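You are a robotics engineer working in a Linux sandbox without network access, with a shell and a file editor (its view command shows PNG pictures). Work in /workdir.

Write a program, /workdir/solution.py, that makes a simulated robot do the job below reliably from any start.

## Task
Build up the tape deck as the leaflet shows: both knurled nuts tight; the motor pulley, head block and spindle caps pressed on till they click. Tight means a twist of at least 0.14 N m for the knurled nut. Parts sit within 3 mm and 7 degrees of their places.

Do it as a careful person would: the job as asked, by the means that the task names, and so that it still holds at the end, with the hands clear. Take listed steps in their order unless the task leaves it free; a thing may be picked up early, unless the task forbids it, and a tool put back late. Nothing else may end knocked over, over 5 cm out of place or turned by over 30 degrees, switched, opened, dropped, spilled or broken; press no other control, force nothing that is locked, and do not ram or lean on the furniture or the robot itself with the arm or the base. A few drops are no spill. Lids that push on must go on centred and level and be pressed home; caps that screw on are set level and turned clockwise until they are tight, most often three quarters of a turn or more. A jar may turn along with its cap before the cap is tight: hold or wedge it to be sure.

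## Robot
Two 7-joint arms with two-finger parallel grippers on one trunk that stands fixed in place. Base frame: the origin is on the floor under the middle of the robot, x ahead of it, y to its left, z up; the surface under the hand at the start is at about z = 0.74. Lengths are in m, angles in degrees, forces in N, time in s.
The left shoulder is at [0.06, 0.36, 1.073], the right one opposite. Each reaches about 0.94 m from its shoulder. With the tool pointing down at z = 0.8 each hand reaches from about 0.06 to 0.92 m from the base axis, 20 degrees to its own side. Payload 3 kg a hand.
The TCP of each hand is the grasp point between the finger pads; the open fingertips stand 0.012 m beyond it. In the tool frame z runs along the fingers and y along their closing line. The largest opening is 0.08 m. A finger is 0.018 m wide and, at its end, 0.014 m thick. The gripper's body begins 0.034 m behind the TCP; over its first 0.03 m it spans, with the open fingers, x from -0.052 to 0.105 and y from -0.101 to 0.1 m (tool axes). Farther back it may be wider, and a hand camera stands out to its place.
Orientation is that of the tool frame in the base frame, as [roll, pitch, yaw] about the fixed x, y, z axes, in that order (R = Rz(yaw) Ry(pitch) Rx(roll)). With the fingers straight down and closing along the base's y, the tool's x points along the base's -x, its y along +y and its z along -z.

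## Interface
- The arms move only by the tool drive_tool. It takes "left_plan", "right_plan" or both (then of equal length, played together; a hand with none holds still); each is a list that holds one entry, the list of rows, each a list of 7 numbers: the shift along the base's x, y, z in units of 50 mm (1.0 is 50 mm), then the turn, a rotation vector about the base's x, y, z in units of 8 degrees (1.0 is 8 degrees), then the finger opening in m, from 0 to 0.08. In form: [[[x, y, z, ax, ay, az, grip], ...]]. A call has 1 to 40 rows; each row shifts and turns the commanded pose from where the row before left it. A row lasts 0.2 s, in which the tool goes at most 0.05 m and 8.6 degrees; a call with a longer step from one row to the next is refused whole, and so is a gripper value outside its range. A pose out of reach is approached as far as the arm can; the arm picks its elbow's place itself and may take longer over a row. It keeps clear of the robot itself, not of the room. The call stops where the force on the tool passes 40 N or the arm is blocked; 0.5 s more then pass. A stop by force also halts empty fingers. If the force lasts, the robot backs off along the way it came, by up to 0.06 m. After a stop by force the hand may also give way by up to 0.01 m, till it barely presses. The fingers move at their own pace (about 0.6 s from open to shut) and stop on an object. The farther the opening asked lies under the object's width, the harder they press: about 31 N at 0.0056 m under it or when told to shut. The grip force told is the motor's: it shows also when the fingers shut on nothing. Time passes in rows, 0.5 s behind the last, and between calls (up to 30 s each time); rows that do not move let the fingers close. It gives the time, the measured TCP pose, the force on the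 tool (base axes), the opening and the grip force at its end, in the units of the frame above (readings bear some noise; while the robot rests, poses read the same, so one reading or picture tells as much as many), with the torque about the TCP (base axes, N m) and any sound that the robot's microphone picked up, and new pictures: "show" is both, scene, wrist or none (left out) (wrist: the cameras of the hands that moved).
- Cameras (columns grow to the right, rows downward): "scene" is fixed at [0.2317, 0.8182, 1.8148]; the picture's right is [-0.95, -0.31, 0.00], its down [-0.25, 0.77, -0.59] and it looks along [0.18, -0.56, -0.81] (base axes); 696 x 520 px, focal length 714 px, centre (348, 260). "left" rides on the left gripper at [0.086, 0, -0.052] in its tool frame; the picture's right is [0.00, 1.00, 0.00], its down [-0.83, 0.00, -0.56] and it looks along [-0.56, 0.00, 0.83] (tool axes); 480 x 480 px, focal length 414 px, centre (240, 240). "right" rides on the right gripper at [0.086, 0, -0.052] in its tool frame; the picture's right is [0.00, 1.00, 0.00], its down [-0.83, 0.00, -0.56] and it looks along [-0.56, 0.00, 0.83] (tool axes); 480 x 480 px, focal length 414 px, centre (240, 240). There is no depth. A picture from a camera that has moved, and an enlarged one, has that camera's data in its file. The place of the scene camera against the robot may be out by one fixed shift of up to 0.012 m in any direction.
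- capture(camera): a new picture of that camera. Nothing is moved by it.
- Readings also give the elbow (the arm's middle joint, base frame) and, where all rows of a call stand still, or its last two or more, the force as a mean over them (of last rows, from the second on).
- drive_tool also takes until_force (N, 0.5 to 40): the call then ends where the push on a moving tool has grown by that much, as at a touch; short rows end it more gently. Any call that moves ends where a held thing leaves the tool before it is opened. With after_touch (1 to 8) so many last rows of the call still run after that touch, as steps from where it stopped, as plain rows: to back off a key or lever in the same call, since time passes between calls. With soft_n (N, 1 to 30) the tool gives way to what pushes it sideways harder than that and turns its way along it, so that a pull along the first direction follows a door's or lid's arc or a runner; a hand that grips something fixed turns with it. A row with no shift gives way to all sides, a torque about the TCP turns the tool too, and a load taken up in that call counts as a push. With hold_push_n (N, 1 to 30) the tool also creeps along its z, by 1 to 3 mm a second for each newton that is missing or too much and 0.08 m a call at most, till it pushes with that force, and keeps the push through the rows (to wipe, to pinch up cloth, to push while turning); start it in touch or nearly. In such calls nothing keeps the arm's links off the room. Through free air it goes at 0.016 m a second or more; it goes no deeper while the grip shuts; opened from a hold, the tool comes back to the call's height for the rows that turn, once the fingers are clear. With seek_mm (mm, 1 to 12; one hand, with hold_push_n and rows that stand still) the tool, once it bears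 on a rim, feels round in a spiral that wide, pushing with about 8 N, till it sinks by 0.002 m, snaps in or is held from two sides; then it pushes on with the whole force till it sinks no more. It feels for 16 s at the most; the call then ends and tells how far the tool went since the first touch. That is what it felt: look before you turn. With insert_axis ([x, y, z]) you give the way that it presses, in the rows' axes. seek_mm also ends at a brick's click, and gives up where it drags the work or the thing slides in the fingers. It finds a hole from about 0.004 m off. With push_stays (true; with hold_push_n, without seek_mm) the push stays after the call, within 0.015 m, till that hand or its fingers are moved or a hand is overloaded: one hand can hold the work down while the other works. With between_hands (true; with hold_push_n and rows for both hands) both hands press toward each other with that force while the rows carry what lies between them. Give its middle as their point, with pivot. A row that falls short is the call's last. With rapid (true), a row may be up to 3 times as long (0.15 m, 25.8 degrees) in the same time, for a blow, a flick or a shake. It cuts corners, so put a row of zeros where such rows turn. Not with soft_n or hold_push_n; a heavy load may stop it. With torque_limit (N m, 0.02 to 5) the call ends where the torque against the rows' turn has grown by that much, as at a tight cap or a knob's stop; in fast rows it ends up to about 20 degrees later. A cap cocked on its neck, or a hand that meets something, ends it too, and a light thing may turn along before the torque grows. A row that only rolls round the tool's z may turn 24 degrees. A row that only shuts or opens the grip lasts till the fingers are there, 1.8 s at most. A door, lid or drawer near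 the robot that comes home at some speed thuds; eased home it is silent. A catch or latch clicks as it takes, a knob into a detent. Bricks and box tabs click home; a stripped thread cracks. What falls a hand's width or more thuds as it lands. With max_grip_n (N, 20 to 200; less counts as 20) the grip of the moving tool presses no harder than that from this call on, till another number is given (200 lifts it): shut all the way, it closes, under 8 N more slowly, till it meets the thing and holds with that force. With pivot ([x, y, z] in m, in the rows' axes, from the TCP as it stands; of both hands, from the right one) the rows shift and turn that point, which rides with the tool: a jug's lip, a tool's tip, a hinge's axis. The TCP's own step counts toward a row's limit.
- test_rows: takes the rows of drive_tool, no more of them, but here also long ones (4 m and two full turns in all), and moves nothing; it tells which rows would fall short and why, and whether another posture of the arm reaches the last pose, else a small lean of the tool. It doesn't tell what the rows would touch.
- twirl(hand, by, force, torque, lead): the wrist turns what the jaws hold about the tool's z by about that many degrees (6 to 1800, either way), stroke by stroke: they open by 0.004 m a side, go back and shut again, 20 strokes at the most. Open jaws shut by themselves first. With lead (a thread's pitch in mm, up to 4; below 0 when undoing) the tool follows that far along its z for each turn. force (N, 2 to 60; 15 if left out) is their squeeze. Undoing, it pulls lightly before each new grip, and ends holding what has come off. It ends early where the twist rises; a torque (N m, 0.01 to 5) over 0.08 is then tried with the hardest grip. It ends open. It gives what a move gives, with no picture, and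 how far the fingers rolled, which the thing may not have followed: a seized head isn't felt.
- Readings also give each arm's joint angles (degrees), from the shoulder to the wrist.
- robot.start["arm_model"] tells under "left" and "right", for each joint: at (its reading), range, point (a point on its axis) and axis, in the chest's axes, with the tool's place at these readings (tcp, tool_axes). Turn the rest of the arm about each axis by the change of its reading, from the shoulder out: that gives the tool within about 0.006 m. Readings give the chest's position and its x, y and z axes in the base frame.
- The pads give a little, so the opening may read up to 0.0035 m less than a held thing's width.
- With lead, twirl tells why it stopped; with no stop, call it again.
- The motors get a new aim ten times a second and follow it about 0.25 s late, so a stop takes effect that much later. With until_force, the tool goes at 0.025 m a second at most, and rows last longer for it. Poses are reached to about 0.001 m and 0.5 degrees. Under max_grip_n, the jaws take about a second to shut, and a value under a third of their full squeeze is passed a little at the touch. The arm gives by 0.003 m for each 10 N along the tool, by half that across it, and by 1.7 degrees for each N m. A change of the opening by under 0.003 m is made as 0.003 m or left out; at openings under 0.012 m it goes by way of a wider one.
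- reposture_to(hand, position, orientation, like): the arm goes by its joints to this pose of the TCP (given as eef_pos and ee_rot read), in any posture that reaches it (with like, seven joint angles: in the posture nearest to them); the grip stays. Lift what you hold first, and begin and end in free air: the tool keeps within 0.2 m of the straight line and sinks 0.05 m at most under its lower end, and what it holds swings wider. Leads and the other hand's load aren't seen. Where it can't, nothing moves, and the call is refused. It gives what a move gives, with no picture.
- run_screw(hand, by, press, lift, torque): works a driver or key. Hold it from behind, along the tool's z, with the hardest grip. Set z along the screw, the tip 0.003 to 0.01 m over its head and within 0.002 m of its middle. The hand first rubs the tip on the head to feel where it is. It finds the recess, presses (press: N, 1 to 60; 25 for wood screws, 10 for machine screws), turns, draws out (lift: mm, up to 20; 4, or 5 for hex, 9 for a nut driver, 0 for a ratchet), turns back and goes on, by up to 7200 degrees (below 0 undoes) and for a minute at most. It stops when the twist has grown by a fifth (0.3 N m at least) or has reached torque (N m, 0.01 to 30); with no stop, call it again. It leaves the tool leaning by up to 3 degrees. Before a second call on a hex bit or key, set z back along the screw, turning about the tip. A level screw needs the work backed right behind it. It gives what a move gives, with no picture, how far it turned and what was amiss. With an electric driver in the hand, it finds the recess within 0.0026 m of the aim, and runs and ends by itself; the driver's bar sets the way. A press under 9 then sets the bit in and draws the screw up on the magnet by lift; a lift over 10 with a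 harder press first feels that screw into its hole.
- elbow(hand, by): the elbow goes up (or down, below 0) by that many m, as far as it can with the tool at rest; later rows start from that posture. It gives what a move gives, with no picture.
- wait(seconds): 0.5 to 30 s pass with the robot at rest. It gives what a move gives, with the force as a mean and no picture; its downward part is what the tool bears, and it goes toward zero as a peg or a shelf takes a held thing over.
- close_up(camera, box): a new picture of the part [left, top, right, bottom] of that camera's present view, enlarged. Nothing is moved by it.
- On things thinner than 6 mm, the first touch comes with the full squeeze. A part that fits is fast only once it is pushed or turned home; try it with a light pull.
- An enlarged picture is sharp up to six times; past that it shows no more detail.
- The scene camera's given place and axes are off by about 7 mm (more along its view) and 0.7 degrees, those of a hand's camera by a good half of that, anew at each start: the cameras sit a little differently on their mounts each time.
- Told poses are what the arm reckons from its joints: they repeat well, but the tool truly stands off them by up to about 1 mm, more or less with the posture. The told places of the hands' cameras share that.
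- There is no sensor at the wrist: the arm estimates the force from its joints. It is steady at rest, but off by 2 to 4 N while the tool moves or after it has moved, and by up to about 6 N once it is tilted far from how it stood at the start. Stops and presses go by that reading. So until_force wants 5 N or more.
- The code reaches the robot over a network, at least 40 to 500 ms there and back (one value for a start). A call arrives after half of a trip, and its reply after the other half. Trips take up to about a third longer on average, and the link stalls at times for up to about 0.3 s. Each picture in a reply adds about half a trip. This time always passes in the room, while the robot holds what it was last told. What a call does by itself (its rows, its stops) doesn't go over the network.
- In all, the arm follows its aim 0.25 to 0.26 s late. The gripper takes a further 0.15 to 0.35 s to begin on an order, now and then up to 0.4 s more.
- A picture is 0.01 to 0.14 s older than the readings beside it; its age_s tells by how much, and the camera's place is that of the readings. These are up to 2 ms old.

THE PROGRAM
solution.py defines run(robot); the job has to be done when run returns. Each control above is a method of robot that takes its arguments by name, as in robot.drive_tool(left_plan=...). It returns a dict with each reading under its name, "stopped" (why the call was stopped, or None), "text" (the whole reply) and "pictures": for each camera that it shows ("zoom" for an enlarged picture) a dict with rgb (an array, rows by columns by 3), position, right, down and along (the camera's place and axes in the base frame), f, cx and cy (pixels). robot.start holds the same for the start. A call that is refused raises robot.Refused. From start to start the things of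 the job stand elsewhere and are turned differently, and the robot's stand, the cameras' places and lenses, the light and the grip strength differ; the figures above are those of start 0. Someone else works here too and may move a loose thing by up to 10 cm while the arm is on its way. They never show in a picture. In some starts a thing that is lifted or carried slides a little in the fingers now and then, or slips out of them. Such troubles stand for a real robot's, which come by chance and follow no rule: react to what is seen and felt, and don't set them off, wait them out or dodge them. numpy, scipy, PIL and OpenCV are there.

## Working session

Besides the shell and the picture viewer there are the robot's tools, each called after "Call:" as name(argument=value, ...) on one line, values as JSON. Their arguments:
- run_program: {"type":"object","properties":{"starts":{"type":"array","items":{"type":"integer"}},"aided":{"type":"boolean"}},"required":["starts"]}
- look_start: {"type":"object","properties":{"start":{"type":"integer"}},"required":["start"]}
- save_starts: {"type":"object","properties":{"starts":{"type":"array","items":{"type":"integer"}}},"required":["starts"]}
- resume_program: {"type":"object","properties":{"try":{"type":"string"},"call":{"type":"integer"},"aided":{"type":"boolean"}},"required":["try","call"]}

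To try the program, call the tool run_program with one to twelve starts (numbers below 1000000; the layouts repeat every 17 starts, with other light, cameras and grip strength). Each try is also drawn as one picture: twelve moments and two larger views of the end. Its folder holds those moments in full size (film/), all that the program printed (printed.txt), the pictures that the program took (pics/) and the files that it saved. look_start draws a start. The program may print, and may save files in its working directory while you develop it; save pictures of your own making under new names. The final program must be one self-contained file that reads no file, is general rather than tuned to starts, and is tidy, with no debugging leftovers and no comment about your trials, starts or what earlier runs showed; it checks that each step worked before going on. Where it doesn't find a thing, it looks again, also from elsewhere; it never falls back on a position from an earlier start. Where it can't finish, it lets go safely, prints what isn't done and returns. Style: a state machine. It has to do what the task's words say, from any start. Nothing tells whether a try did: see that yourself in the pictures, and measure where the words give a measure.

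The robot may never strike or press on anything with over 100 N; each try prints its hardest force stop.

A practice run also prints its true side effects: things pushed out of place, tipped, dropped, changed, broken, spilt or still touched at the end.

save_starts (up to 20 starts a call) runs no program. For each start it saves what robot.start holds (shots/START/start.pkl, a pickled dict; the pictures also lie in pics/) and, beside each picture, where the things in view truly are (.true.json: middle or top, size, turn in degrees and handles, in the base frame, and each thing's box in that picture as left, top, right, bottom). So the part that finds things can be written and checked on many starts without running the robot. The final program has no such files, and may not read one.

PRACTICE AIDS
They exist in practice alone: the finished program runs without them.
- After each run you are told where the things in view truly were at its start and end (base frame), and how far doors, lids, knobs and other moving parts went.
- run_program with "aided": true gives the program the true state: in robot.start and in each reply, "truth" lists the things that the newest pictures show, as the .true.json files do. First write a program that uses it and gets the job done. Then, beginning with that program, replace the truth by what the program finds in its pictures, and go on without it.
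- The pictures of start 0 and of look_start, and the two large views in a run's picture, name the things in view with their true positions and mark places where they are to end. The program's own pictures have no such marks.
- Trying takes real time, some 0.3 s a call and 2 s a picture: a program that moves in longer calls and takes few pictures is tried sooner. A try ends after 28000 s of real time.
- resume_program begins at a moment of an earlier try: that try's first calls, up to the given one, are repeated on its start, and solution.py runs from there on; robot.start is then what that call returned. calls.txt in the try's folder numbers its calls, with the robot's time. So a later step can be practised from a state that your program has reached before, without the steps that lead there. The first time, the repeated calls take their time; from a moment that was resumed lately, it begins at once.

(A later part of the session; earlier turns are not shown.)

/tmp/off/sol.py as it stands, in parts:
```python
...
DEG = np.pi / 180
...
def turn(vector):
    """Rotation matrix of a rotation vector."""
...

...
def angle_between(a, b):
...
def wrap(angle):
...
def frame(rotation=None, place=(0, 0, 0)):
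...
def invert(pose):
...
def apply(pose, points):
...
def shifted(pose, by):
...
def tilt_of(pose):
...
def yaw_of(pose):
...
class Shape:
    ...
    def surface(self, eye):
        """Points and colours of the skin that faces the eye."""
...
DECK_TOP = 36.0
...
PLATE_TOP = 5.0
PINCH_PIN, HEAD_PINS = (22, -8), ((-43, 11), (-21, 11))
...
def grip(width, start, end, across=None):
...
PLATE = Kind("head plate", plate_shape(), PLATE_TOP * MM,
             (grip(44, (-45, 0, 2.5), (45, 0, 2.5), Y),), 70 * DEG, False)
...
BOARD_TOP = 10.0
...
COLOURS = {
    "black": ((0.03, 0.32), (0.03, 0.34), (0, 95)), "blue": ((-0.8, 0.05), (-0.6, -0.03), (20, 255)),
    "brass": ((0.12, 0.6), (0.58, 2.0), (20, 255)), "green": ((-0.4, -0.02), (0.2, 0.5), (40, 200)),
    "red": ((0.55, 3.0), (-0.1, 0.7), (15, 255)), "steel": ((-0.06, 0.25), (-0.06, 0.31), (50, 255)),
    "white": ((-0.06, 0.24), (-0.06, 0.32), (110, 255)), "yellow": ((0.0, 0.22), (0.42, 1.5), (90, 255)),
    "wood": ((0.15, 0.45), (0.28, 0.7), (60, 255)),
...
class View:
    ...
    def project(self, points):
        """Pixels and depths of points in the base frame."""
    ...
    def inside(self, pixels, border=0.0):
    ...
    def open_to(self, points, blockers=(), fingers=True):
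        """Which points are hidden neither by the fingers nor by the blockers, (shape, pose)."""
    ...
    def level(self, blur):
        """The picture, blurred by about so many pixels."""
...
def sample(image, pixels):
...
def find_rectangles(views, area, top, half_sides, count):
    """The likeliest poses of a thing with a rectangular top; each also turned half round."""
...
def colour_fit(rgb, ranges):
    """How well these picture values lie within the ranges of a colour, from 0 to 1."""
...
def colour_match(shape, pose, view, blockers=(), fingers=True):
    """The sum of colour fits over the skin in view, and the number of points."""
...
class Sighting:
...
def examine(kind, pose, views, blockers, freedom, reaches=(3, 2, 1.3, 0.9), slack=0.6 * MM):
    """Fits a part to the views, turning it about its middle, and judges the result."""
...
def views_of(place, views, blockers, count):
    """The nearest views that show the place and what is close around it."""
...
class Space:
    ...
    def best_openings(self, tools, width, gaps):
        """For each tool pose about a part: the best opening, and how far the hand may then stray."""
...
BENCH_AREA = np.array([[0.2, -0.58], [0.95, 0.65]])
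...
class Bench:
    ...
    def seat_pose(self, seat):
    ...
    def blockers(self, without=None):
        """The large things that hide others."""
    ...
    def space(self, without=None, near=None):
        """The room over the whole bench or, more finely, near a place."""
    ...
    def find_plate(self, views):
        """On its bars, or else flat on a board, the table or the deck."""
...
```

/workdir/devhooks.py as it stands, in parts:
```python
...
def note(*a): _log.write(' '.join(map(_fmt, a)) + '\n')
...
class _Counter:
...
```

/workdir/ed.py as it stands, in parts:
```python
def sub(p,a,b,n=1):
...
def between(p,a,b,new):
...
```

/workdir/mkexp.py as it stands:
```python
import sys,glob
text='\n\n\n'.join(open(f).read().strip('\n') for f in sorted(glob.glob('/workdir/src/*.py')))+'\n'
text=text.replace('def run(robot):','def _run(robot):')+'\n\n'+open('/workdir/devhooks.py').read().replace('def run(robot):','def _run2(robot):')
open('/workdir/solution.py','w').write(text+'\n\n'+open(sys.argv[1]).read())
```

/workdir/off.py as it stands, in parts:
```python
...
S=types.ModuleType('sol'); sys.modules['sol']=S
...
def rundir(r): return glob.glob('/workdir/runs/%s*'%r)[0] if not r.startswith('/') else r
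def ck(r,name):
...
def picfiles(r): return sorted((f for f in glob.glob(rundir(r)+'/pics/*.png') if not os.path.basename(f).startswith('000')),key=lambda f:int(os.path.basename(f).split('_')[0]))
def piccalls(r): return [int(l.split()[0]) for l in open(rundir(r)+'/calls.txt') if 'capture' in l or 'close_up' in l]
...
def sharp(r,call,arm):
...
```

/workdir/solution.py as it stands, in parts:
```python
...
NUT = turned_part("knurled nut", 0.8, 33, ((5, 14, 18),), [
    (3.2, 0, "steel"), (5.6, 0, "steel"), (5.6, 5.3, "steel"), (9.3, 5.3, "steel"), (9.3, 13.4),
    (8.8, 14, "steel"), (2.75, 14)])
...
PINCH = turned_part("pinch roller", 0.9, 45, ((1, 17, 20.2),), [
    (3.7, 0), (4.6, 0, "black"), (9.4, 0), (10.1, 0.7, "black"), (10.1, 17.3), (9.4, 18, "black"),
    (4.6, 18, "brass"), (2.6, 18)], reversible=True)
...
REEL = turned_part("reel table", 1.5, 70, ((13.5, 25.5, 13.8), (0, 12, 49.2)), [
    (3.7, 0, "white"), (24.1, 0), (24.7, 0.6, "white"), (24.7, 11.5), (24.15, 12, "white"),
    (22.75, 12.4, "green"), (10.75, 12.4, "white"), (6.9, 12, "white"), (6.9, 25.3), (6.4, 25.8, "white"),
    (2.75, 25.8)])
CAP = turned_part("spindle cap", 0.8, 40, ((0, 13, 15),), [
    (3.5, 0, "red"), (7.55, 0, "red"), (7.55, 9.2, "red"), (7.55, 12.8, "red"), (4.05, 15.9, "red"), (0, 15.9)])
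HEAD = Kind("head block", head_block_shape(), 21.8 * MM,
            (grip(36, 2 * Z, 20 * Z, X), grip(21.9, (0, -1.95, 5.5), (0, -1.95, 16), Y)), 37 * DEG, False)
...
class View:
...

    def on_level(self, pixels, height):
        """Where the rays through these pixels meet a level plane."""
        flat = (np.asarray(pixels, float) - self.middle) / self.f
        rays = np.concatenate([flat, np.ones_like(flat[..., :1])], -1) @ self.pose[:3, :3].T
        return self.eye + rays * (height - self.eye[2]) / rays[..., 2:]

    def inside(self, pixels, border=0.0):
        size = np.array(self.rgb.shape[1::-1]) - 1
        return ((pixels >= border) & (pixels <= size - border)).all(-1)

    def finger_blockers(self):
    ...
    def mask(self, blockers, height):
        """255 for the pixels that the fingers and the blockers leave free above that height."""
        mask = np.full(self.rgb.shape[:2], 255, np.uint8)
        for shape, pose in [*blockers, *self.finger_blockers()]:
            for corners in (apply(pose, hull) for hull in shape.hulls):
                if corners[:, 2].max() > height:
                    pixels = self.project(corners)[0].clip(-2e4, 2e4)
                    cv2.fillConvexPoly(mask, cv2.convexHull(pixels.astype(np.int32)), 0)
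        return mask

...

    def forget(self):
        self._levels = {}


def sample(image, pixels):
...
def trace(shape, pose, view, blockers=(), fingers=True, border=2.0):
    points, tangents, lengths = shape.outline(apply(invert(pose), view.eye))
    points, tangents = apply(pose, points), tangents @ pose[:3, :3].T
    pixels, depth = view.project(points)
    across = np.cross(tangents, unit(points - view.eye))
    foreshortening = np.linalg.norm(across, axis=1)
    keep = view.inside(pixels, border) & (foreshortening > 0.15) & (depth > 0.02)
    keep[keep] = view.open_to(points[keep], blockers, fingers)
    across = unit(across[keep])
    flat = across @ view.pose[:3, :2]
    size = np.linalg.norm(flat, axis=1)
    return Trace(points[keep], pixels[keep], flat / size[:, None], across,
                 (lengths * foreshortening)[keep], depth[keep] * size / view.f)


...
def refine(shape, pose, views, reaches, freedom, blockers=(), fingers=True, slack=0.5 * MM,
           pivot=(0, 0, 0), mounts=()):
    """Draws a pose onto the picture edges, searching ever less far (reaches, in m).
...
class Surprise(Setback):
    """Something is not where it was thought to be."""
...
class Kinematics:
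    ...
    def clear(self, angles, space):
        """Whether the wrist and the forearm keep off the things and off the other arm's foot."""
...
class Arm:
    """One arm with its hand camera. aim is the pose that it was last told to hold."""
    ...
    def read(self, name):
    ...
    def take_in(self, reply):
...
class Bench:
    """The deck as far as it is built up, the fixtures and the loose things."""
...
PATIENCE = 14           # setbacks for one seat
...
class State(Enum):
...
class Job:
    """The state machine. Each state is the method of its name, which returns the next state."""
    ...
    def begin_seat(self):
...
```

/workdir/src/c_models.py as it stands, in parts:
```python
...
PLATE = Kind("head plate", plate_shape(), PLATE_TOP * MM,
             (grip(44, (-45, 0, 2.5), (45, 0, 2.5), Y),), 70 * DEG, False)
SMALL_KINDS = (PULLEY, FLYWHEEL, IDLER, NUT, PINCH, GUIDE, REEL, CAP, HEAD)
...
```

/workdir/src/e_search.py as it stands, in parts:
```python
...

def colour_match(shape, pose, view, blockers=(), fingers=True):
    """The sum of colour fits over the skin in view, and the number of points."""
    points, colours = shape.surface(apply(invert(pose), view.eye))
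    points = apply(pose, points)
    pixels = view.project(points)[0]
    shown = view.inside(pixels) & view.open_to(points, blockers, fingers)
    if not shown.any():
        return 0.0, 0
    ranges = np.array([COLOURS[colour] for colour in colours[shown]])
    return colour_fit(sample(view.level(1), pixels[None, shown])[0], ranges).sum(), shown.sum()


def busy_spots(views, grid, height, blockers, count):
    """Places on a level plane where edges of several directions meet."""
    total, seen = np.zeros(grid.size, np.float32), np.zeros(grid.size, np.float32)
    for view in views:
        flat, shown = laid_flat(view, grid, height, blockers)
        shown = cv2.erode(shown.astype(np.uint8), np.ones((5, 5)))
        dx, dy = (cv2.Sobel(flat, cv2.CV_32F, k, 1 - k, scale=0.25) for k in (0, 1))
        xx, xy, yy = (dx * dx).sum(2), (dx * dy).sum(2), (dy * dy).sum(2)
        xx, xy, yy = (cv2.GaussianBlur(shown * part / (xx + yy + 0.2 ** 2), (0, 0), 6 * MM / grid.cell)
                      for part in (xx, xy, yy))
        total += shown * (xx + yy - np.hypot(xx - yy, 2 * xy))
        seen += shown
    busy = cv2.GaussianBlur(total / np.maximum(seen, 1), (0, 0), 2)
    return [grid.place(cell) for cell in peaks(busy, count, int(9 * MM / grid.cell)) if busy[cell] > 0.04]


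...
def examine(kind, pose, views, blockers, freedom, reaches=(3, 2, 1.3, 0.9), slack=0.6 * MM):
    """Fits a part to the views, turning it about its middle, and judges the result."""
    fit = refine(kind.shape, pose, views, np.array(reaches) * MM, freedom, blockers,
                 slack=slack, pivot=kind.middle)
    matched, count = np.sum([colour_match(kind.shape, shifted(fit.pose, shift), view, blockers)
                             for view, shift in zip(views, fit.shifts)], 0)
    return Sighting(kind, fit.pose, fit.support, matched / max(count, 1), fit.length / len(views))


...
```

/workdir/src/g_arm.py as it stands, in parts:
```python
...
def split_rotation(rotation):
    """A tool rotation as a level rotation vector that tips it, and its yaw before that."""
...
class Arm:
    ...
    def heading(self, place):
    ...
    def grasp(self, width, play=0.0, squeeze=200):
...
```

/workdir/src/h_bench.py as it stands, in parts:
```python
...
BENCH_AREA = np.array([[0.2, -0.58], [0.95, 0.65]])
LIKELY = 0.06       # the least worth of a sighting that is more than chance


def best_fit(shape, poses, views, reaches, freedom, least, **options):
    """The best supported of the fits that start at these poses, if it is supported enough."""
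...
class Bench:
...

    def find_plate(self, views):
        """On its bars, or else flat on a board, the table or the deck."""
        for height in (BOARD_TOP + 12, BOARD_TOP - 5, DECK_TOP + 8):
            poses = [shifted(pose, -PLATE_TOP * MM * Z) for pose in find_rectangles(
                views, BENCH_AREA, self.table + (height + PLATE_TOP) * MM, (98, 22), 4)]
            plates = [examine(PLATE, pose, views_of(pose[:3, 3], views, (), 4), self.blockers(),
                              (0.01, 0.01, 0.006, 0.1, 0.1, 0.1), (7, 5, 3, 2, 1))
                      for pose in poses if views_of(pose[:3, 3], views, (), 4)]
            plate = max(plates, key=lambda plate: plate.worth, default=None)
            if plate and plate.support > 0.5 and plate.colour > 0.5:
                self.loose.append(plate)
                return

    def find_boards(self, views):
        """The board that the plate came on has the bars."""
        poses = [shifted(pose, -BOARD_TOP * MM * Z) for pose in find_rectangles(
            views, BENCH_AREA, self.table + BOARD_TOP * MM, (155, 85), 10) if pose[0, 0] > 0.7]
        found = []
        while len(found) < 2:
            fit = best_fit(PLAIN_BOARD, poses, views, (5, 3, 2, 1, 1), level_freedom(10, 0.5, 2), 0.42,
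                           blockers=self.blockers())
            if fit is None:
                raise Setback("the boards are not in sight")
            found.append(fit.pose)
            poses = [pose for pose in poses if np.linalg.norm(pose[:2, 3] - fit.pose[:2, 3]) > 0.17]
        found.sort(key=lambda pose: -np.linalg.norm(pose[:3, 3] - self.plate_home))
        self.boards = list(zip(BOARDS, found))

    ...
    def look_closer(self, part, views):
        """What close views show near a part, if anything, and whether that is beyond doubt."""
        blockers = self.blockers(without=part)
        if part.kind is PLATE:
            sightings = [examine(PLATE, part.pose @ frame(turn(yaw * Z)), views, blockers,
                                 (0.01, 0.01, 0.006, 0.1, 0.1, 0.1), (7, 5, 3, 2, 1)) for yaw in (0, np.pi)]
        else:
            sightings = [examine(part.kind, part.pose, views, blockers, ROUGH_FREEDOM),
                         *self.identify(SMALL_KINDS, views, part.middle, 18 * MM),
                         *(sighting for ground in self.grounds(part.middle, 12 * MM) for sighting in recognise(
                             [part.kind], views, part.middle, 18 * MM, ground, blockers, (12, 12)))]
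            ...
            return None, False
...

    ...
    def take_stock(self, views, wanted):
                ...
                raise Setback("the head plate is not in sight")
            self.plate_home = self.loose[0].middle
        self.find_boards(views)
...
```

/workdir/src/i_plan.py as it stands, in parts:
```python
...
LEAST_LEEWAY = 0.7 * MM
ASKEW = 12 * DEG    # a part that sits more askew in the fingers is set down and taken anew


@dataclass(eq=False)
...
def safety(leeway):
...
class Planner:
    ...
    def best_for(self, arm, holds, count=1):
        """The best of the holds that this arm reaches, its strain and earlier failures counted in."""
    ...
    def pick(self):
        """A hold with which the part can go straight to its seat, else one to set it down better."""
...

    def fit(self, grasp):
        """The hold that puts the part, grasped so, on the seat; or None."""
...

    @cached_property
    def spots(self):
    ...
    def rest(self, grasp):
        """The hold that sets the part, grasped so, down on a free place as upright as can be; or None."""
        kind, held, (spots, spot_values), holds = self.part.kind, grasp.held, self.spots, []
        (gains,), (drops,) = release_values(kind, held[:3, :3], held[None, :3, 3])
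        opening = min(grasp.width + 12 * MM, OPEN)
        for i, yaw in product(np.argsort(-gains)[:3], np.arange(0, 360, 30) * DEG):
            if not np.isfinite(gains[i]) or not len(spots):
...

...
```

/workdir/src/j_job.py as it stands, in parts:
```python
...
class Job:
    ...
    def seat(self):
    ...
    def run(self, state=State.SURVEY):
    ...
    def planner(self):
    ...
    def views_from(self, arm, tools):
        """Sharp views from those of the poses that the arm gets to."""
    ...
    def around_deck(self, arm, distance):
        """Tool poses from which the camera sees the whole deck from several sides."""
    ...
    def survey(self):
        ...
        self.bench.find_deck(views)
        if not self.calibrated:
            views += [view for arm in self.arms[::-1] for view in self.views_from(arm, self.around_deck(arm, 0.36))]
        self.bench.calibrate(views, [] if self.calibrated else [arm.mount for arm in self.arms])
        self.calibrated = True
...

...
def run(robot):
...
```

```bash
cd /workdir; grep -v "^    " runs/026_start84/log.txt | head -24 | cut -c1-900; grep -v "^    " runs/026_start84/log.txt | grep -A8 "no guide" | cut -c1-700;  grep -v "^    " runs/026_start78/log.txt | grep -B5 -A6 "no way" | cut -c1-200
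```

```text
SURVEY t=0 motor pulley left [ 29  -2   5 128   0  54  34]
  straighten [-13. -32. -18. 138. -10.  73. -26.] [-38. -31.   3. 139.   2.  72. -36.] sweep [1.599 1.558 4.183] True
  straightened 1.5 [-37. -30.   2. 138.   1.  72. -36.] [ 0.4   -0.6   -0.7   -0.002  1.745  1.745]
  straighten [  4. -36. -32. 137. -19.  76. -17.] [-40. -31.   4. 139.   2.  72. -37.] sweep [ 4.94   3.236 14.308] True
  straightened 2 [-38. -30.   3. 138.   1.  73. -36.] [ 0.459  0.358 -0.202 -1.727 10.475 -3.481]
  straighten [-24.  -7.  26. 123.   4.  98.   0.] [  0.  -7.   3. 123.   2.  98.   3.] sweep [0.097 0.063 1.437] True
  straightened 1.5 [ -2.  -7.   6. 123.   2.  98.   2.] [-0.319  0.     0.501  0.002 -1.745  1.745]
  straighten [ 12.   4.  16. 112.  14.  95.  26.] [ 31.   4.  -4. 111.  15.  96.  25.] sweep [0.861 0.136 0.709] True
  straightened 1.3 [ 27.   4.   0. 111.  15.  95.  25.] [ 0.47   0.103 -0.036  2.894 -5.239 -3.69 ]
  straighten [ 44.  -7. -18. 134.  -3.  53. -75.] [ 22.  -7.   4. 135.   1.  53. -78.] sweep [0.813 0.56  1.713] True
  straightened 1.5 [ 22.  -7.   4. 134.   0.  53. -77.] [  1.084  -0.553  -0.453  -2.101   1.296 -11.741]
  straighten [-17. -32. -15. 138.  -8.  73. -27.] [-38. -31.   3. 139.   2.  72. -36.] sweep [1.504 0.687 3.221] True
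  straightened 1.3 [-36. -31.   2. 138.   1.  72. -36.] [-0.761 -0.231  0.44   6.981  0.006  1.745]
  straighten [  4.  -0.  28. 126.   0.  54. -77.] [ 27.  -0.   5. 126.  -0.  54. -77.] sweep [1.034 0.512 0.297] True
  straightened 1.5 [  4.  -0.  28. 126.   0.  54. -77.] [-1.027 -0.156  0.106 -1.083  2.218 -0.569]
  straighten [  7. -16.  36. 141.  12.  53.  -9.] [ 39. -13.   5. 141.   1.  52.  -1.] sweep [1.283 0.543 5.757] True
  straightened 1.7 [ 38. -13.   6. 141.   1.  52.  -1.] [ 0.458  0.347  0.023  2.555 -4.892 -0.562]
calibrated 0.7723 [ 0.465 -0.032  0.741] ([-3.896  3.084 -3.309 -4.691 -3.533  5.864] [ 0.816 -2.356  8.097  3.343  5.601 -3.081])
TROUBLE the head plate is not in sight
RECOVER t=65 motor pulley left [ 38   0  17 126   0  53  76]
SURVEY t=75 motor pulley left [ 38   0  17 126   0  53  76]
  straighten [ 12. -19. -30. 135.  14.  87.  42.] [-20. -16.  -1. 134.  21.  89.  34.] sweep [0.798 0.71  4.83 ] True
  straightened 1.7 [-19. -16.  -1. 134.  21.  89.  34.] [ 0.994  0.424 -0.649  0.722  1.254  0.769]
  straighten [-13. -32. -18. 138. -10.  73. -26.] [-40. -31.   4. 139.   2.  72. -37.] sweep [1.408 1.352 4.729] True
TROUBLE no guide roller is in sight
RECOVER t=1096 guide roller right [ 23  27  24 116 -16  39  10]
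SURVEY t=1099 guide roller right [ 23  26  24 116 -16  39  10]
  straighten [-18. -32. -14. 138.  -8.  73. -28.] [-38. -31.   3. 139.   2.  72. -36.] sweep [1.359 1.112 2.78 ] True
  straightened 1.3 [-36. -31.   2. 139.   1.  72. -35.] [ 0.5    0.764  1.093 -5.242  3.482  3.5  ]
  straighten [-28.  -8.  25. 123.   1.  98.  -4.] [ -7.  -7.   5. 123.  -1.  98.  -3.] sweep [1.393 1.587 1.148] True
  straightened 1.5 [-10.  -7.   8. 123.  -1.  98.  -3.] [-0.22  -0.971 -0.408  1.447 -0.003 -4.467]
  straighten [-15. -32. -17. 138.  -9.  73. -26.] [-40. -31.   4. 139.   2.  72. -37.] sweep [2.276 1.525 4.274] True
  straightened 1.4 [-38. -31.   3. 138.   1.  73. -36.] [-0.615  1.063  1.058 -1.727  6.986 -5.23 ]
  bottom 0.7588 1 [-0.288  0.044 -0.074]
  grasped 0.0123 25.2
FIT t=269 idler wheel left [ 45  49  31  92 -32  47  90]
SET_DOWN t=269 idler wheel left [ 45  49  31  92 -32  47  90]
  rest lean 32.5 yaw 150 [ 0.32  -0.258  0.776] tilt 1.214
TROUBLE the left arm finds no way
RECOVER t=269 idler wheel left [ 45  49  31  92 -32  47  90]
FIT t=274 idler wheel left [ 42  44  35  93 -30  52  89]
SET_DOWN t=274 idler wheel left [ 42  44  35  93 -30  52  89]
  rest lean 32.5 yaw 180 [ 0.32  -0.258  0.776] tilt 1.214
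TROUBLE the left arm finds no way
RECOVER t=274 idler wheel left [ 42  44  35  93 -30  52  89]
FIT t=274 idler wheel left [ 42  44  35  93 -30  52  89]
SET_DOWN t=274 idler wheel left [ 42  44  35  93 -30  52  89]
  rest lean 32.5 yaw 30 [ 0.321 -0.258  0.776] tilt 1.214
  straighten [ 19.  50.  49. 100.  -4.  44.  89.] [53. 37.  8. 98. 36. 51. 65.] sweep [10.973 12.345 33.367] True
  straightened 2 [54. 37.  7. 98. 37. 52. 65.] [-0.395  0.192  0.399  0.797  4.494 -0.135]
```

```bash
cd /workdir; ls runs/026_start84/ck | head -8; ls runs/026_start84/pics | head -12; cat >> off.py <<'EOF'
def sviews(r,c0,c1,job):
    out=[]
    cs=piccalls(r); fs=picfiles(r); names={int(l.split()[0]):l.split()[3] for l in open(rundir(r)+'/calls.txt') if l[0].isdigit()}
    for i,c in enumerate(cs):
        if c0<=c<=c1 and names[c]=='capture' and all(names.get(c+k)=='close_up' for k in (1,2,3,4)):
            out.append(sharp(r,c,job.arms['right' in os.path.basename(fs[i])]))
    return out
def ckcalls(r): return [(int(os.path.basename(f)[:4]),os.path.basename(f)[5:-4]) for f in sorted(glob.glob(rundir(r)+'/ck/*.pkl'))]
def mont(ims,out,cols=4,size=400):
    ims=[cv2.resize(i,(size,size),interpolation=cv2.INTER_AREA) for i in ims]
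    ims+=[np.zeros_like(ims[0])]*(-len(ims)%cols)
    Image.fromarray(np.vstack([np.hstack(ims[i:i+cols]) for i in range(0,len(ims),cols)])).save(out)
EOF
cat > u6.py <<'EOF'
from off import *
r='026_start84'; cs=ckcalls(r); print(cs[:4])
job=ck(r,'%04d_RECOVER'%cs[1][0]); V=sviews(r,0,cs[1][0],job); B=job.bench; print(len(V))
MM=S.MM
for height in (22,5,44):
    ps=S.find_rectangles(V,S.BENCH_AREA,B.table+(height+5)*MM,(98,22),8)[::2]
    for p in ps:
        p=S.shifted(p,-5*MM*S.Z); vs=S.views_of(p[:3,3],V,(),4)
        s=S.examine(S.PLATE,p,vs,B.blockers(),(0.01,0.01,0.006,0.1,0.1,0.1),(7,5,3,2,1)) if vs else None
        print(height,p[:3,3],int(S.yaw_of(p)/S.DEG),s and (round(s.support,2),round(s.colour,2)))
mont([v.rgb for v in V[:4]],'/tmp/a.png',2,500)
EOF
python u6.py
```

```text
0000_SURVEY.pkl
0112_RECOVER.pkl
0113_SURVEY.pkl
0174_CHOOSE.pkl
0174_INSPECT.pkl
0180_PICK.pkl
0188_FIT.pkl
0188_SET_DOWN.pkl
000_left.json
000_left.png
000_right.json
000_right.png
000_scene.json
000_scene.png
007_left.json
007_left.png
008_zoom.json
008_zoom.png
009_zoom.json
009_zoom.png
[(0, 'SURVEY'), (112, 'RECOVER'), (113, 'SURVEY'), (174, 'CHOOSE')]
14
22 [ 0.227 -0.19   0.763] -88 (0.56, 0.03)
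22 [0.23  0.26  0.763] 88 (0.4, 0.05)
22 [ 0.23  -0.235  0.763] 88 (0.46, 0.05)
22 [0.23  0.125 0.763] 88 (0.55, 0.02)
22 [0.431 0.266 0.763] 6 (0.85, 0.97)
22 [0.23  0.206 0.763] -88 (0.4, 0.04)
22 [0.221 0.011 0.763] -90 (0.44, 0.04)
22 [0.884 0.374 0.763] 0 (0.39, 0.04)
5 [ 0.221 -0.244  0.746] -88 (0.51, 0.03)
5 [0.224 0.248 0.746] -88 (0.5, 0.03)
5 [0.92  0.374 0.746] 0 (0.32, 0.04)
5 [0.224 0.122 0.746] 88 (0.48, 0.04)
5 [ 0.224 -0.193  0.746] -88 (0.66, 0.03)
5 [0.212 0.011 0.746] -90 (0.2, 0.04)
5 [ 0.224 -0.358  0.746] -88 (0.5, 0.03)
5 [ 0.224 -0.331  0.746] -88 (0.51, 0.04)
44 [ 0.236 -0.193  0.785] 88 (0.47, 0.05)
44 [0.239 0.107 0.785] 88 (0.5, 0.03)
44 [0.239 0.26  0.785] -88 (0.42, 0.05)
44 [ 0.239 -0.244  0.785] 88 (0.46, 0.05)
44 [0.236 0.011 0.785] 88 (0.44, 0.04)
44 [0.239 0.212 0.785] -88 (0.44, 0.05)
44 [ 0.236 -0.286  0.785] 88 (0.42, 0.05)
44 [ 0.239 -0.346  0.785] -88 (0.42, 0.04)
```

View /tmp/a.png

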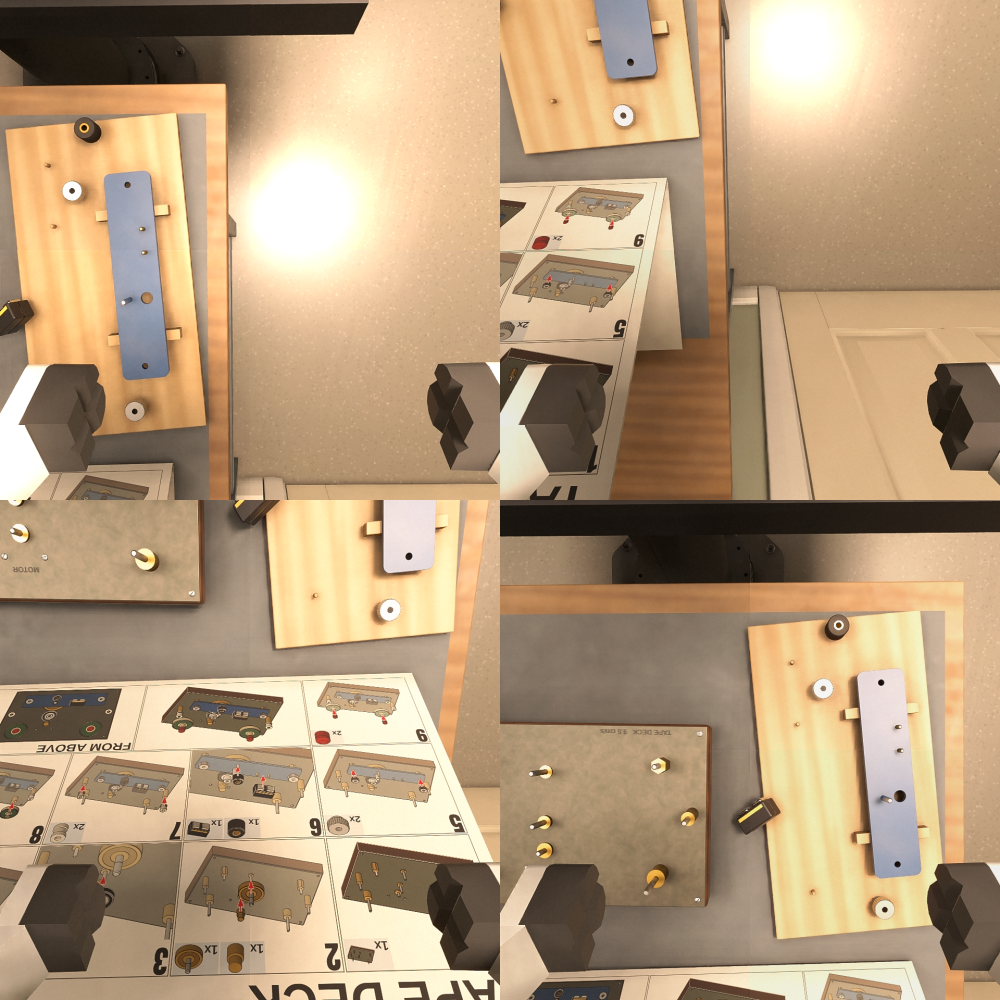

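```bash
cd /workdir; cat shots/3/*scene*.true.json 2>/dev/null | head -40; ls shots/3 shots/3/pics; cat ed.py
```

```text
shots/3:
pics
start.pkl

shots/3/pics:
000_left.json
000_left.png
000_left.true.json
000_right.json
000_right.png
000_right.true.json
000_scene.json
000_scene.png
000_scene.true.json
def sub(p,a,b,n=1):
    p='/workdir/src/'+[f for f in __import__('os').listdir('/workdir/src') if f.startswith(p)][0]
    s=open(p).read(); assert s.count(a)>=1,(p,a); assert n!=1 or s.count(a)==1,(p,a,s.count(a)); open(p,'w').write(s.replace(a,b))
def between(p,a,b,new):
    p='/workdir/src/'+[f for f in __import__('os').listdir('/workdir/src') if f.startswith(p)][0]
    s=open(p).read(); assert s.count(a)==1,(a,s.count(a)); i=s.index(a); j=s.index(b,i+1) if b else len(s); open(p,'w').write(s[:i]+new+s[j:])
[ctx4] batch 1 started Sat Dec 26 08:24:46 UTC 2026
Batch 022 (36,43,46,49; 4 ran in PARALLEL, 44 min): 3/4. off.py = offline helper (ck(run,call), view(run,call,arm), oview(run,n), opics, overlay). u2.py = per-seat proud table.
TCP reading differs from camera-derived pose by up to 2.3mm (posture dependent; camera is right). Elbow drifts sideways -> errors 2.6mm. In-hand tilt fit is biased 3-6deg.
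```

```bash
cd /workdir
python - <<'EOF'
from ed import *
between('h','''    def find_plate(self, views):''','''    def find_boards''','''    def find_plate(self, views):
        """On its bars, or else wherever it has fallen, level or leaning."""
        blockers, plates = self.blockers(), []
        for tips, heights in ((PLATE_TIPS[:1], [BOARD_TOP + 12]), (PLATE_TIPS, [2, 20, DECK_TOP + 8, DECK_TOP + 35])):
            for height in heights:
                for top in find_rectangles(views, BENCH_AREA, self.table + (height + PLATE_TOP) * MM, (98, 22), 14):
                    pose, near = shifted(top, -PLATE_TOP * MM * Z), views_of(top[:3, 3], views, (), 4)
                    if near and colour_share(PLATE.shape, [pose] * len(near), near, blockers) > 0.45:
                        plates += [examine(PLATE, pose @ frame(turn(tip)), near, blockers, *PLATE_SEARCH)
                                   for tip in tips]
            plate = max(plates, key=lambda plate: plate.worth, default=None)
            if plate and plate.sure and (plate.support > 0.65 or len(tips) > 1):
                self.loose.append(plate)
                return

''')
sub('h','''examine(PLATE, part.pose @ frame(turn(yaw * Z)), views, blockers,
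                                 (0.01, 0.01, 0.006, 0.1, 0.1, 0.1), (7, 5, 3, 2, 1)) for yaw in (0, np.pi)]''','''examine(PLATE, part.pose @ frame(turn(yaw * Z) @ turn(tip / 2)), views, blockers,
                                 *PLATE_SEARCH) for yaw in (0, np.pi) for tip in PLATE_TIPS]''')
sub('h','''LIKELY = 0.06       # the least worth of a sighting that is more than chance
''','''LIKELY = 0.06       # the least worth of a sighting that is more than chance
PLATE_SEARCH = (0.01, 0.01, 0.01, 0.2, 0.2, 0.1), (10, 7, 5, 3, 2, 1)       # freedom and reaches
PLATE_TIPS = np.array([0 * X, 22 * X, -22 * X, 45 * X, -45 * X, 11 * Y, -11 * Y]) * DEG
''')
sub('h','self.plate_home = self.loose[0].middle','self.plate_home = self.loose[0].pose')
sub('h','np.linalg.norm(pose[:3, 3] - self.plate_home))','np.linalg.norm((pose - self.plate_home)[:3, 3]))')
between('e','''def colour_match(shape, pose, view, blockers=(), fingers=True):''','''def busy_spots''','''def colour_share(shape, poses, views, blockers):
    """How much of a shape's skin has its colours in these views, each with its own pose."""
    fits = []
    for pose, view in zip(poses, views):
        points, colours = shape.surface(apply(invert(pose), view.eye))
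        points = apply(pose, points)
        pixels = view.project(points)[0]
        shown = view.inside(pixels) & view.open_to(points, blockers)
        if shown.any():
            ranges = np.array([COLOURS[colour] for colour in colours[shown]])
            fits.extend(colour_fit(sample(view.level(1), pixels[None, shown])[0], ranges))
    return float(np.mean(fits)) if fits else 0.0


''')
sub('e','''    matched, count = np.sum([colour_match(kind.shape, shifted(fit.pose, shift), view, blockers)
                             for view, shift in zip(views, fit.shifts)], 0)
    return Sighting(kind, fit.pose, fit.support, matched / max(count, 1), fit.length / len(views))''','''    colour = colour_share(kind.shape, [shifted(fit.pose, shift) for shift in fit.shifts], views, blockers)
    return Sighting(kind, fit.pose, fit.support, colour, fit.length / len(views))''')
sub('c','''             (grip(44, (-45, 0, 2.5), (45, 0, 2.5), Y),), 70 * DEG, False)''','''             (grip(44, (-45, 0, 2.5), (45, 0, 2.5), Y), grip(4.9, (*PINCH_PIN, 7), (*PINCH_PIN, 25))), 70 * DEG, False)''')
between('i','''    def fit(self, grasp):''','''    @cached_property''','''    def onto(self, grasp, pose, spins, space):
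        """The hold that brings the part, grasped so, to a pose turned by one of the spins; or None."""
        tools = [pose @ frame(turn(spin * DEG * Z)) @ invert(grasp.held) for spin in spins]
        openings, leeway = space.best_openings(tools, grasp.width, np.array([5, 3.5, 2]) * MM)
        holds = [replace(grasp, tool=tool, opening=opening, value=safety(room) - 0.1 * abs(wrap(
            split_rotation(tool[:3, :3])[1] - grasp.arm.heading(tool[:3, 3]))))
            for tool, opening, room in zip(tools, openings, leeway) if room > LEAST_LEEWAY]
        return next(iter(self.best_for(grasp.arm, holds)), None)

    def fit(self, grasp):
        """The hold that puts the part, grasped so, on the seat; or None."""
        if angle_between(grasp.held[:3, 2], -Z) > ASKEW or grasp.width < THIN:
            return None
        spins = range(0, 360, 10 if self.seat.kind.round else 360)
        return self.onto(grasp, self.bench.seat_pose(self.seat), spins, self.seat_space)

''')
sub('i','''        kind, held, (spots, spot_values), holds = self.part.kind, grasp.held, self.spots, []
''','''        kind, held, (spots, spot_values), holds = self.part.kind, grasp.held, self.spots, []
        if kind is PLATE and np.linalg.norm((self.part.pose - self.bench.plate_home)[:3, 3]) > 15 * MM:
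            return self.onto(grasp, self.bench.plate_home, (0, 180), self.space)
''')
sub('i','''ASKEW = 12 * DEG    # a part that sits more askew in the fingers is set down and taken anew
''','''ASKEW = 12 * DEG    # a part that sits more askew in the fingers is set down and taken anew
THIN = 6 * MM       # so is one that hangs by a pin thinner than this
''')
sub('j','''        if not self.calibrated:
            views += [view for arm in self.arms[::-1] for view in self.views_from(arm, self.around_deck(arm, 0.36))]
''','''        for arm in self.arms[::-1][:1 if self.calibrated else 2]:
            views += self.views_from(arm, self.around_deck(arm, 0.36))
''')
EOF
grep -n "colour_match\|fingers" src/[d-h]*.py | grep -v "^src/g" ; cat > u7.py <<'EOF'
from off import *
import time
r='026_start74'; cs=ckcalls(r); c=[c for c,s in cs if s=='PICK'][-10]
job=ck(r,'%04d_PICK'%c); job0=ck(r,'%04d_CHOOSE'%cs[1][0]); job.bench.plate_home=job0.bench.loose[0].pose
pl=job.planner(); g=pl.pick(); f=pl.fit(g); q=f or pl.rest(g)
d=lambda g:(g.arm.hand,g.width,int(np.arcsin(g.tool[2,0])/S.DEG),int(S.split_rotation(g.tool[:3,:3])[1]/S.DEG),g.tool[:3,3],round(g.value,1),int(S.tilt_of(g.tool@g.held)/S.DEG))
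print(d(g),'fit' if f else 'rest',d(q))
# same plate, moved into the open
for dx in (-0.03,-0.06):
    p=job.part.pose.copy(); job.part.pose=S.shifted(p,(dx,0,0)); pl=job.planner(); g=pl.pick(); print(dx,d(g)); job.part.pose=p
r='026_start84'; cs=ckcalls(r)
job=ck(r,'%04d_RECOVER'%cs[1][0]); V=sviews(r,0,cs[1][0],job); B=job.bench; t=time.time(); B.loose=[]; B.find_plate(V); print(B.loose[0].middle,B.loose[0].support,time.time()-t)
r='026_start74'; cs=ckcalls(r); i=[i for i,(c,s) in enumerate(cs) if s=='SURVEY'][-1]
job=ck(r,'%04d_SURVEY'%cs[i][0]); V=sviews(r,cs[i][0],cs[i+1][0],job); B=job.bench; t=time.time(); B.loose=[]; B.find_plate(V); print(B.loose[0].middle,B.loose[0].support,time.time()-t)
EOF
python u7.py
```

```text
src/d_fit.py:15:    """One picture, with the pose of its camera and of the fingers in front of it."""
src/d_fit.py:62:    def open_to(self, points, blockers=(), fingers=True):
src/d_fit.py:63:        """Which points are hidden neither by the fingers nor by the blockers, (shape, pose)."""
src/d_fit.py:65:        for shape, pose in [*blockers, *(self.finger_blockers() if fingers else ())]:
src/d_fit.py:71:        """255 for the pixels that the fingers and the blockers leave free above that height."""
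src/d_fit.py:107:def trace(shape, pose, view, blockers=(), fingers=True, border=2.0):
src/d_fit.py:114:    keep[keep] = view.open_to(points[keep], blockers, fingers)
src/d_fit.py:159:def refine(shape, pose, views, reaches, freedom, blockers=(), fingers=True, slack=0.5 * MM,
src/d_fit.py:178:            line = trace(shape, shifted(pose, shifts[i]) @ to_shape, view, blockers, fingers)
src/f_space.py:15:    """Points on both fingers, which taper toward their tips, in the tool frame."""
('left', 0.004900000000000001, 0, -56, array([0.384, 0.053, 0.765]), 14.2, 0) rest ('left', 0.004900000000000001, 0, 45, array([0.499, 0.319, 0.787]), 1.8, 0)
-0.03 ('left', 0.004900000000000001, 4, -56, array([0.354, 0.052, 0.766]), 14.2, 0)
-0.06 ('left', 0.004900000000000001, 9, -56, array([0.324, 0.052, 0.763]), 14.1, 0)
[0.43  0.266 0.765] 0.8465600875638974 1.8556489944458008
[0.397 0.072 0.741] 0.870983833482339 1.1306405067443848
```

```bash
cd /workdir; python - <<'EOF'
from ed import *
sub('d','def open_to(self, points, blockers=(), fingers=True):','def open_to(self, points, blockers=()):')
sub('d','[*blockers, *(self.finger_blockers() if fingers else ())]','[*blockers, *self.finger_blockers()]')
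sub('d','def trace(shape, pose, view, blockers=(), fingers=True, border=2.0):','def trace(shape, pose, view, blockers=()):')
sub('d','view.inside(pixels, border) & (foreshortening','view.inside(pixels, 2) & (foreshortening')
sub('d','view.open_to(points[keep], blockers, fingers)','view.open_to(points[keep], blockers)')
sub('d','''def refine(shape, pose, views, reaches, freedom, blockers=(), fingers=True, slack=0.5 * MM,
           pivot=(0, 0, 0), mounts=()):''','''def refine(shape, pose, views, reaches, freedom, blockers=(), slack=0.5 * MM, pivot=(0, 0, 0), mounts=()):''')
sub('d','view, blockers, fingers)','view, blockers)')
sub('d','''
    def forget(self):
        self._levels = {}
''','')
between('d','    def on_level(','    def inside(','')
EOF
grep -n "on_level\|forget" src/*.py devhooks.py off.py
cat > e_drop.py <<'EOF'
def run(robot):
    _ROBOT.append(_Counter(robot)); rng = np.random.default_rng(int(abs(robot.start["pictures"]["scene"]["position"][0]) * 1e6))
    job = Job(_ROBOT[0]); st = dict(drops={}, now=False, truth={})
    MODE = open('/workdir/dropmode.txt').read().strip()
    cap = robot.capture
    def capture(**k):
        r = cap(**k)
        for t in r.get("truth") or []:
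            st['truth'].setdefault(str(t.get('name')), set()).add(str(t.get('middle')) + str(t.get('size')))
        return r
    _ROBOT[0].capture = lambda **k: (_N.__setitem__(1, _N[1] + 1), capture(**k))[1]
    survey, carry, move, leave = job.survey, job.carry, Arm.move, job.leave
    def my_survey():
        st['truth'].clear()
        try: return survey()
        finally: note("  TRUTH", job.seat.kind.name, [(k, sorted(v)) for k, v in st['truth'].items() if job.seat.kind.name in k])
    def my_carry(goal, space):
        want = (4 if job.seat.kind is PLATE else 0) if MODE == 'plate' else 1
        st['now'] = (st['drops'].get(id(job.seat), 0) < want and goal[2, 3] > 0.8 and job.grasp.width > THIN
                     and np.linalg.norm((goal - job.bench.seat_pose(job.seat))[:2, 3]) < 0.06)
        st['goal'] = goal
        try: return carry(goal, space)
        finally: st['now'] = False
    def my_move(arm, poses):
        if st['now'] and arm.load is not None and len(poses) > 4:
            st['now'] = False; st['drops'][id(job.seat)] = st['drops'].get(id(job.seat), 0) + 1
            d = np.array([np.linalg.norm((p - job.bench.deck)[:2, 3]) for p in poses])
            w = np.where(d < 0.2, 3.0, 1.0) * np.r_[0, np.maximum(np.linalg.norm(np.diff([p[:3, 3] for p in poses], axis=0), axis=1), 0.004)]
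            i = int(rng.choice(len(poses), p=w / w.sum())); i = max(i - 2, 0)
            plan = arm.plan((poses + [poses[-1]] * 4)[:i + 4][:40])
            for row in plan[f"{arm.hand}_plan"][0][min(i, 36):]: row[6] = min(arm.load + 0.012, 0.08)
            arm.grip, arm.load = min(arm.load + 0.012, 0.08), None
            arm.take_in(arm.robot.drive_tool(**plan)); arm.aim = arm.measured
            note("DROP", job.seat.kind.name, "at", arm.aim[:3, 3], "in deck", apply(invert(job.bench.deck), arm.aim[:3, 3]) * 1e3)
            job.setbacks = PATIENCE - 6
            raise Surprise("dropped on purpose")
        return move(arm, poses)
    def my_leave():
        if not job.todo or job.reviewed or job.arm.load is not None: return leave()
        seat = job.seat; note("SKIP", seat.kind.name)
        gone = [seat] + [s for s in job.todo if (seat.kind is PLATE and s.kind in (NUT, PINCH, HEAD)) or (seat.kind is REEL and s.kind is CAP and (s.place == seat.place)[:2].all())]
        st.setdefault('skipped', []).extend(gone)
        job.todo = [s for s in job.todo if s not in gone]; job.begin_seat(); job.stale = False
        return State.CHOOSE if job.todo and MODE != 'plate' else leave()
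    build = job.bench.build_up
    Bench.build_up = lambda self, seats, _b=Bench.build_up: _b(self, [s for s in seats if s not in st.get('skipped', [])])
    choose = job.choose
    job.choose = lambda: leave() if not job.todo or MODE == 'plate' and not any(s.kind is PLATE for s in job.todo) else choose()
    job.survey, job.carry, Arm.move, job.leave = my_survey, my_carry, my_move, my_leave
    global checkpoint
    ck0 = checkpoint
    def checkpoint(j, state):
        keep = {k: j.__dict__.pop(k) for k in ('survey', 'carry', 'leave', 'choose')}
        try: ck0(j, state)
        finally: j.__dict__.update(keep)
    job.run()
EOF
echo plate > dropmode.txt; python mkexp.py e_drop.py; python -c "compile(open('solution.py').read(),'s','exec')"
```

```text
(no output)
```

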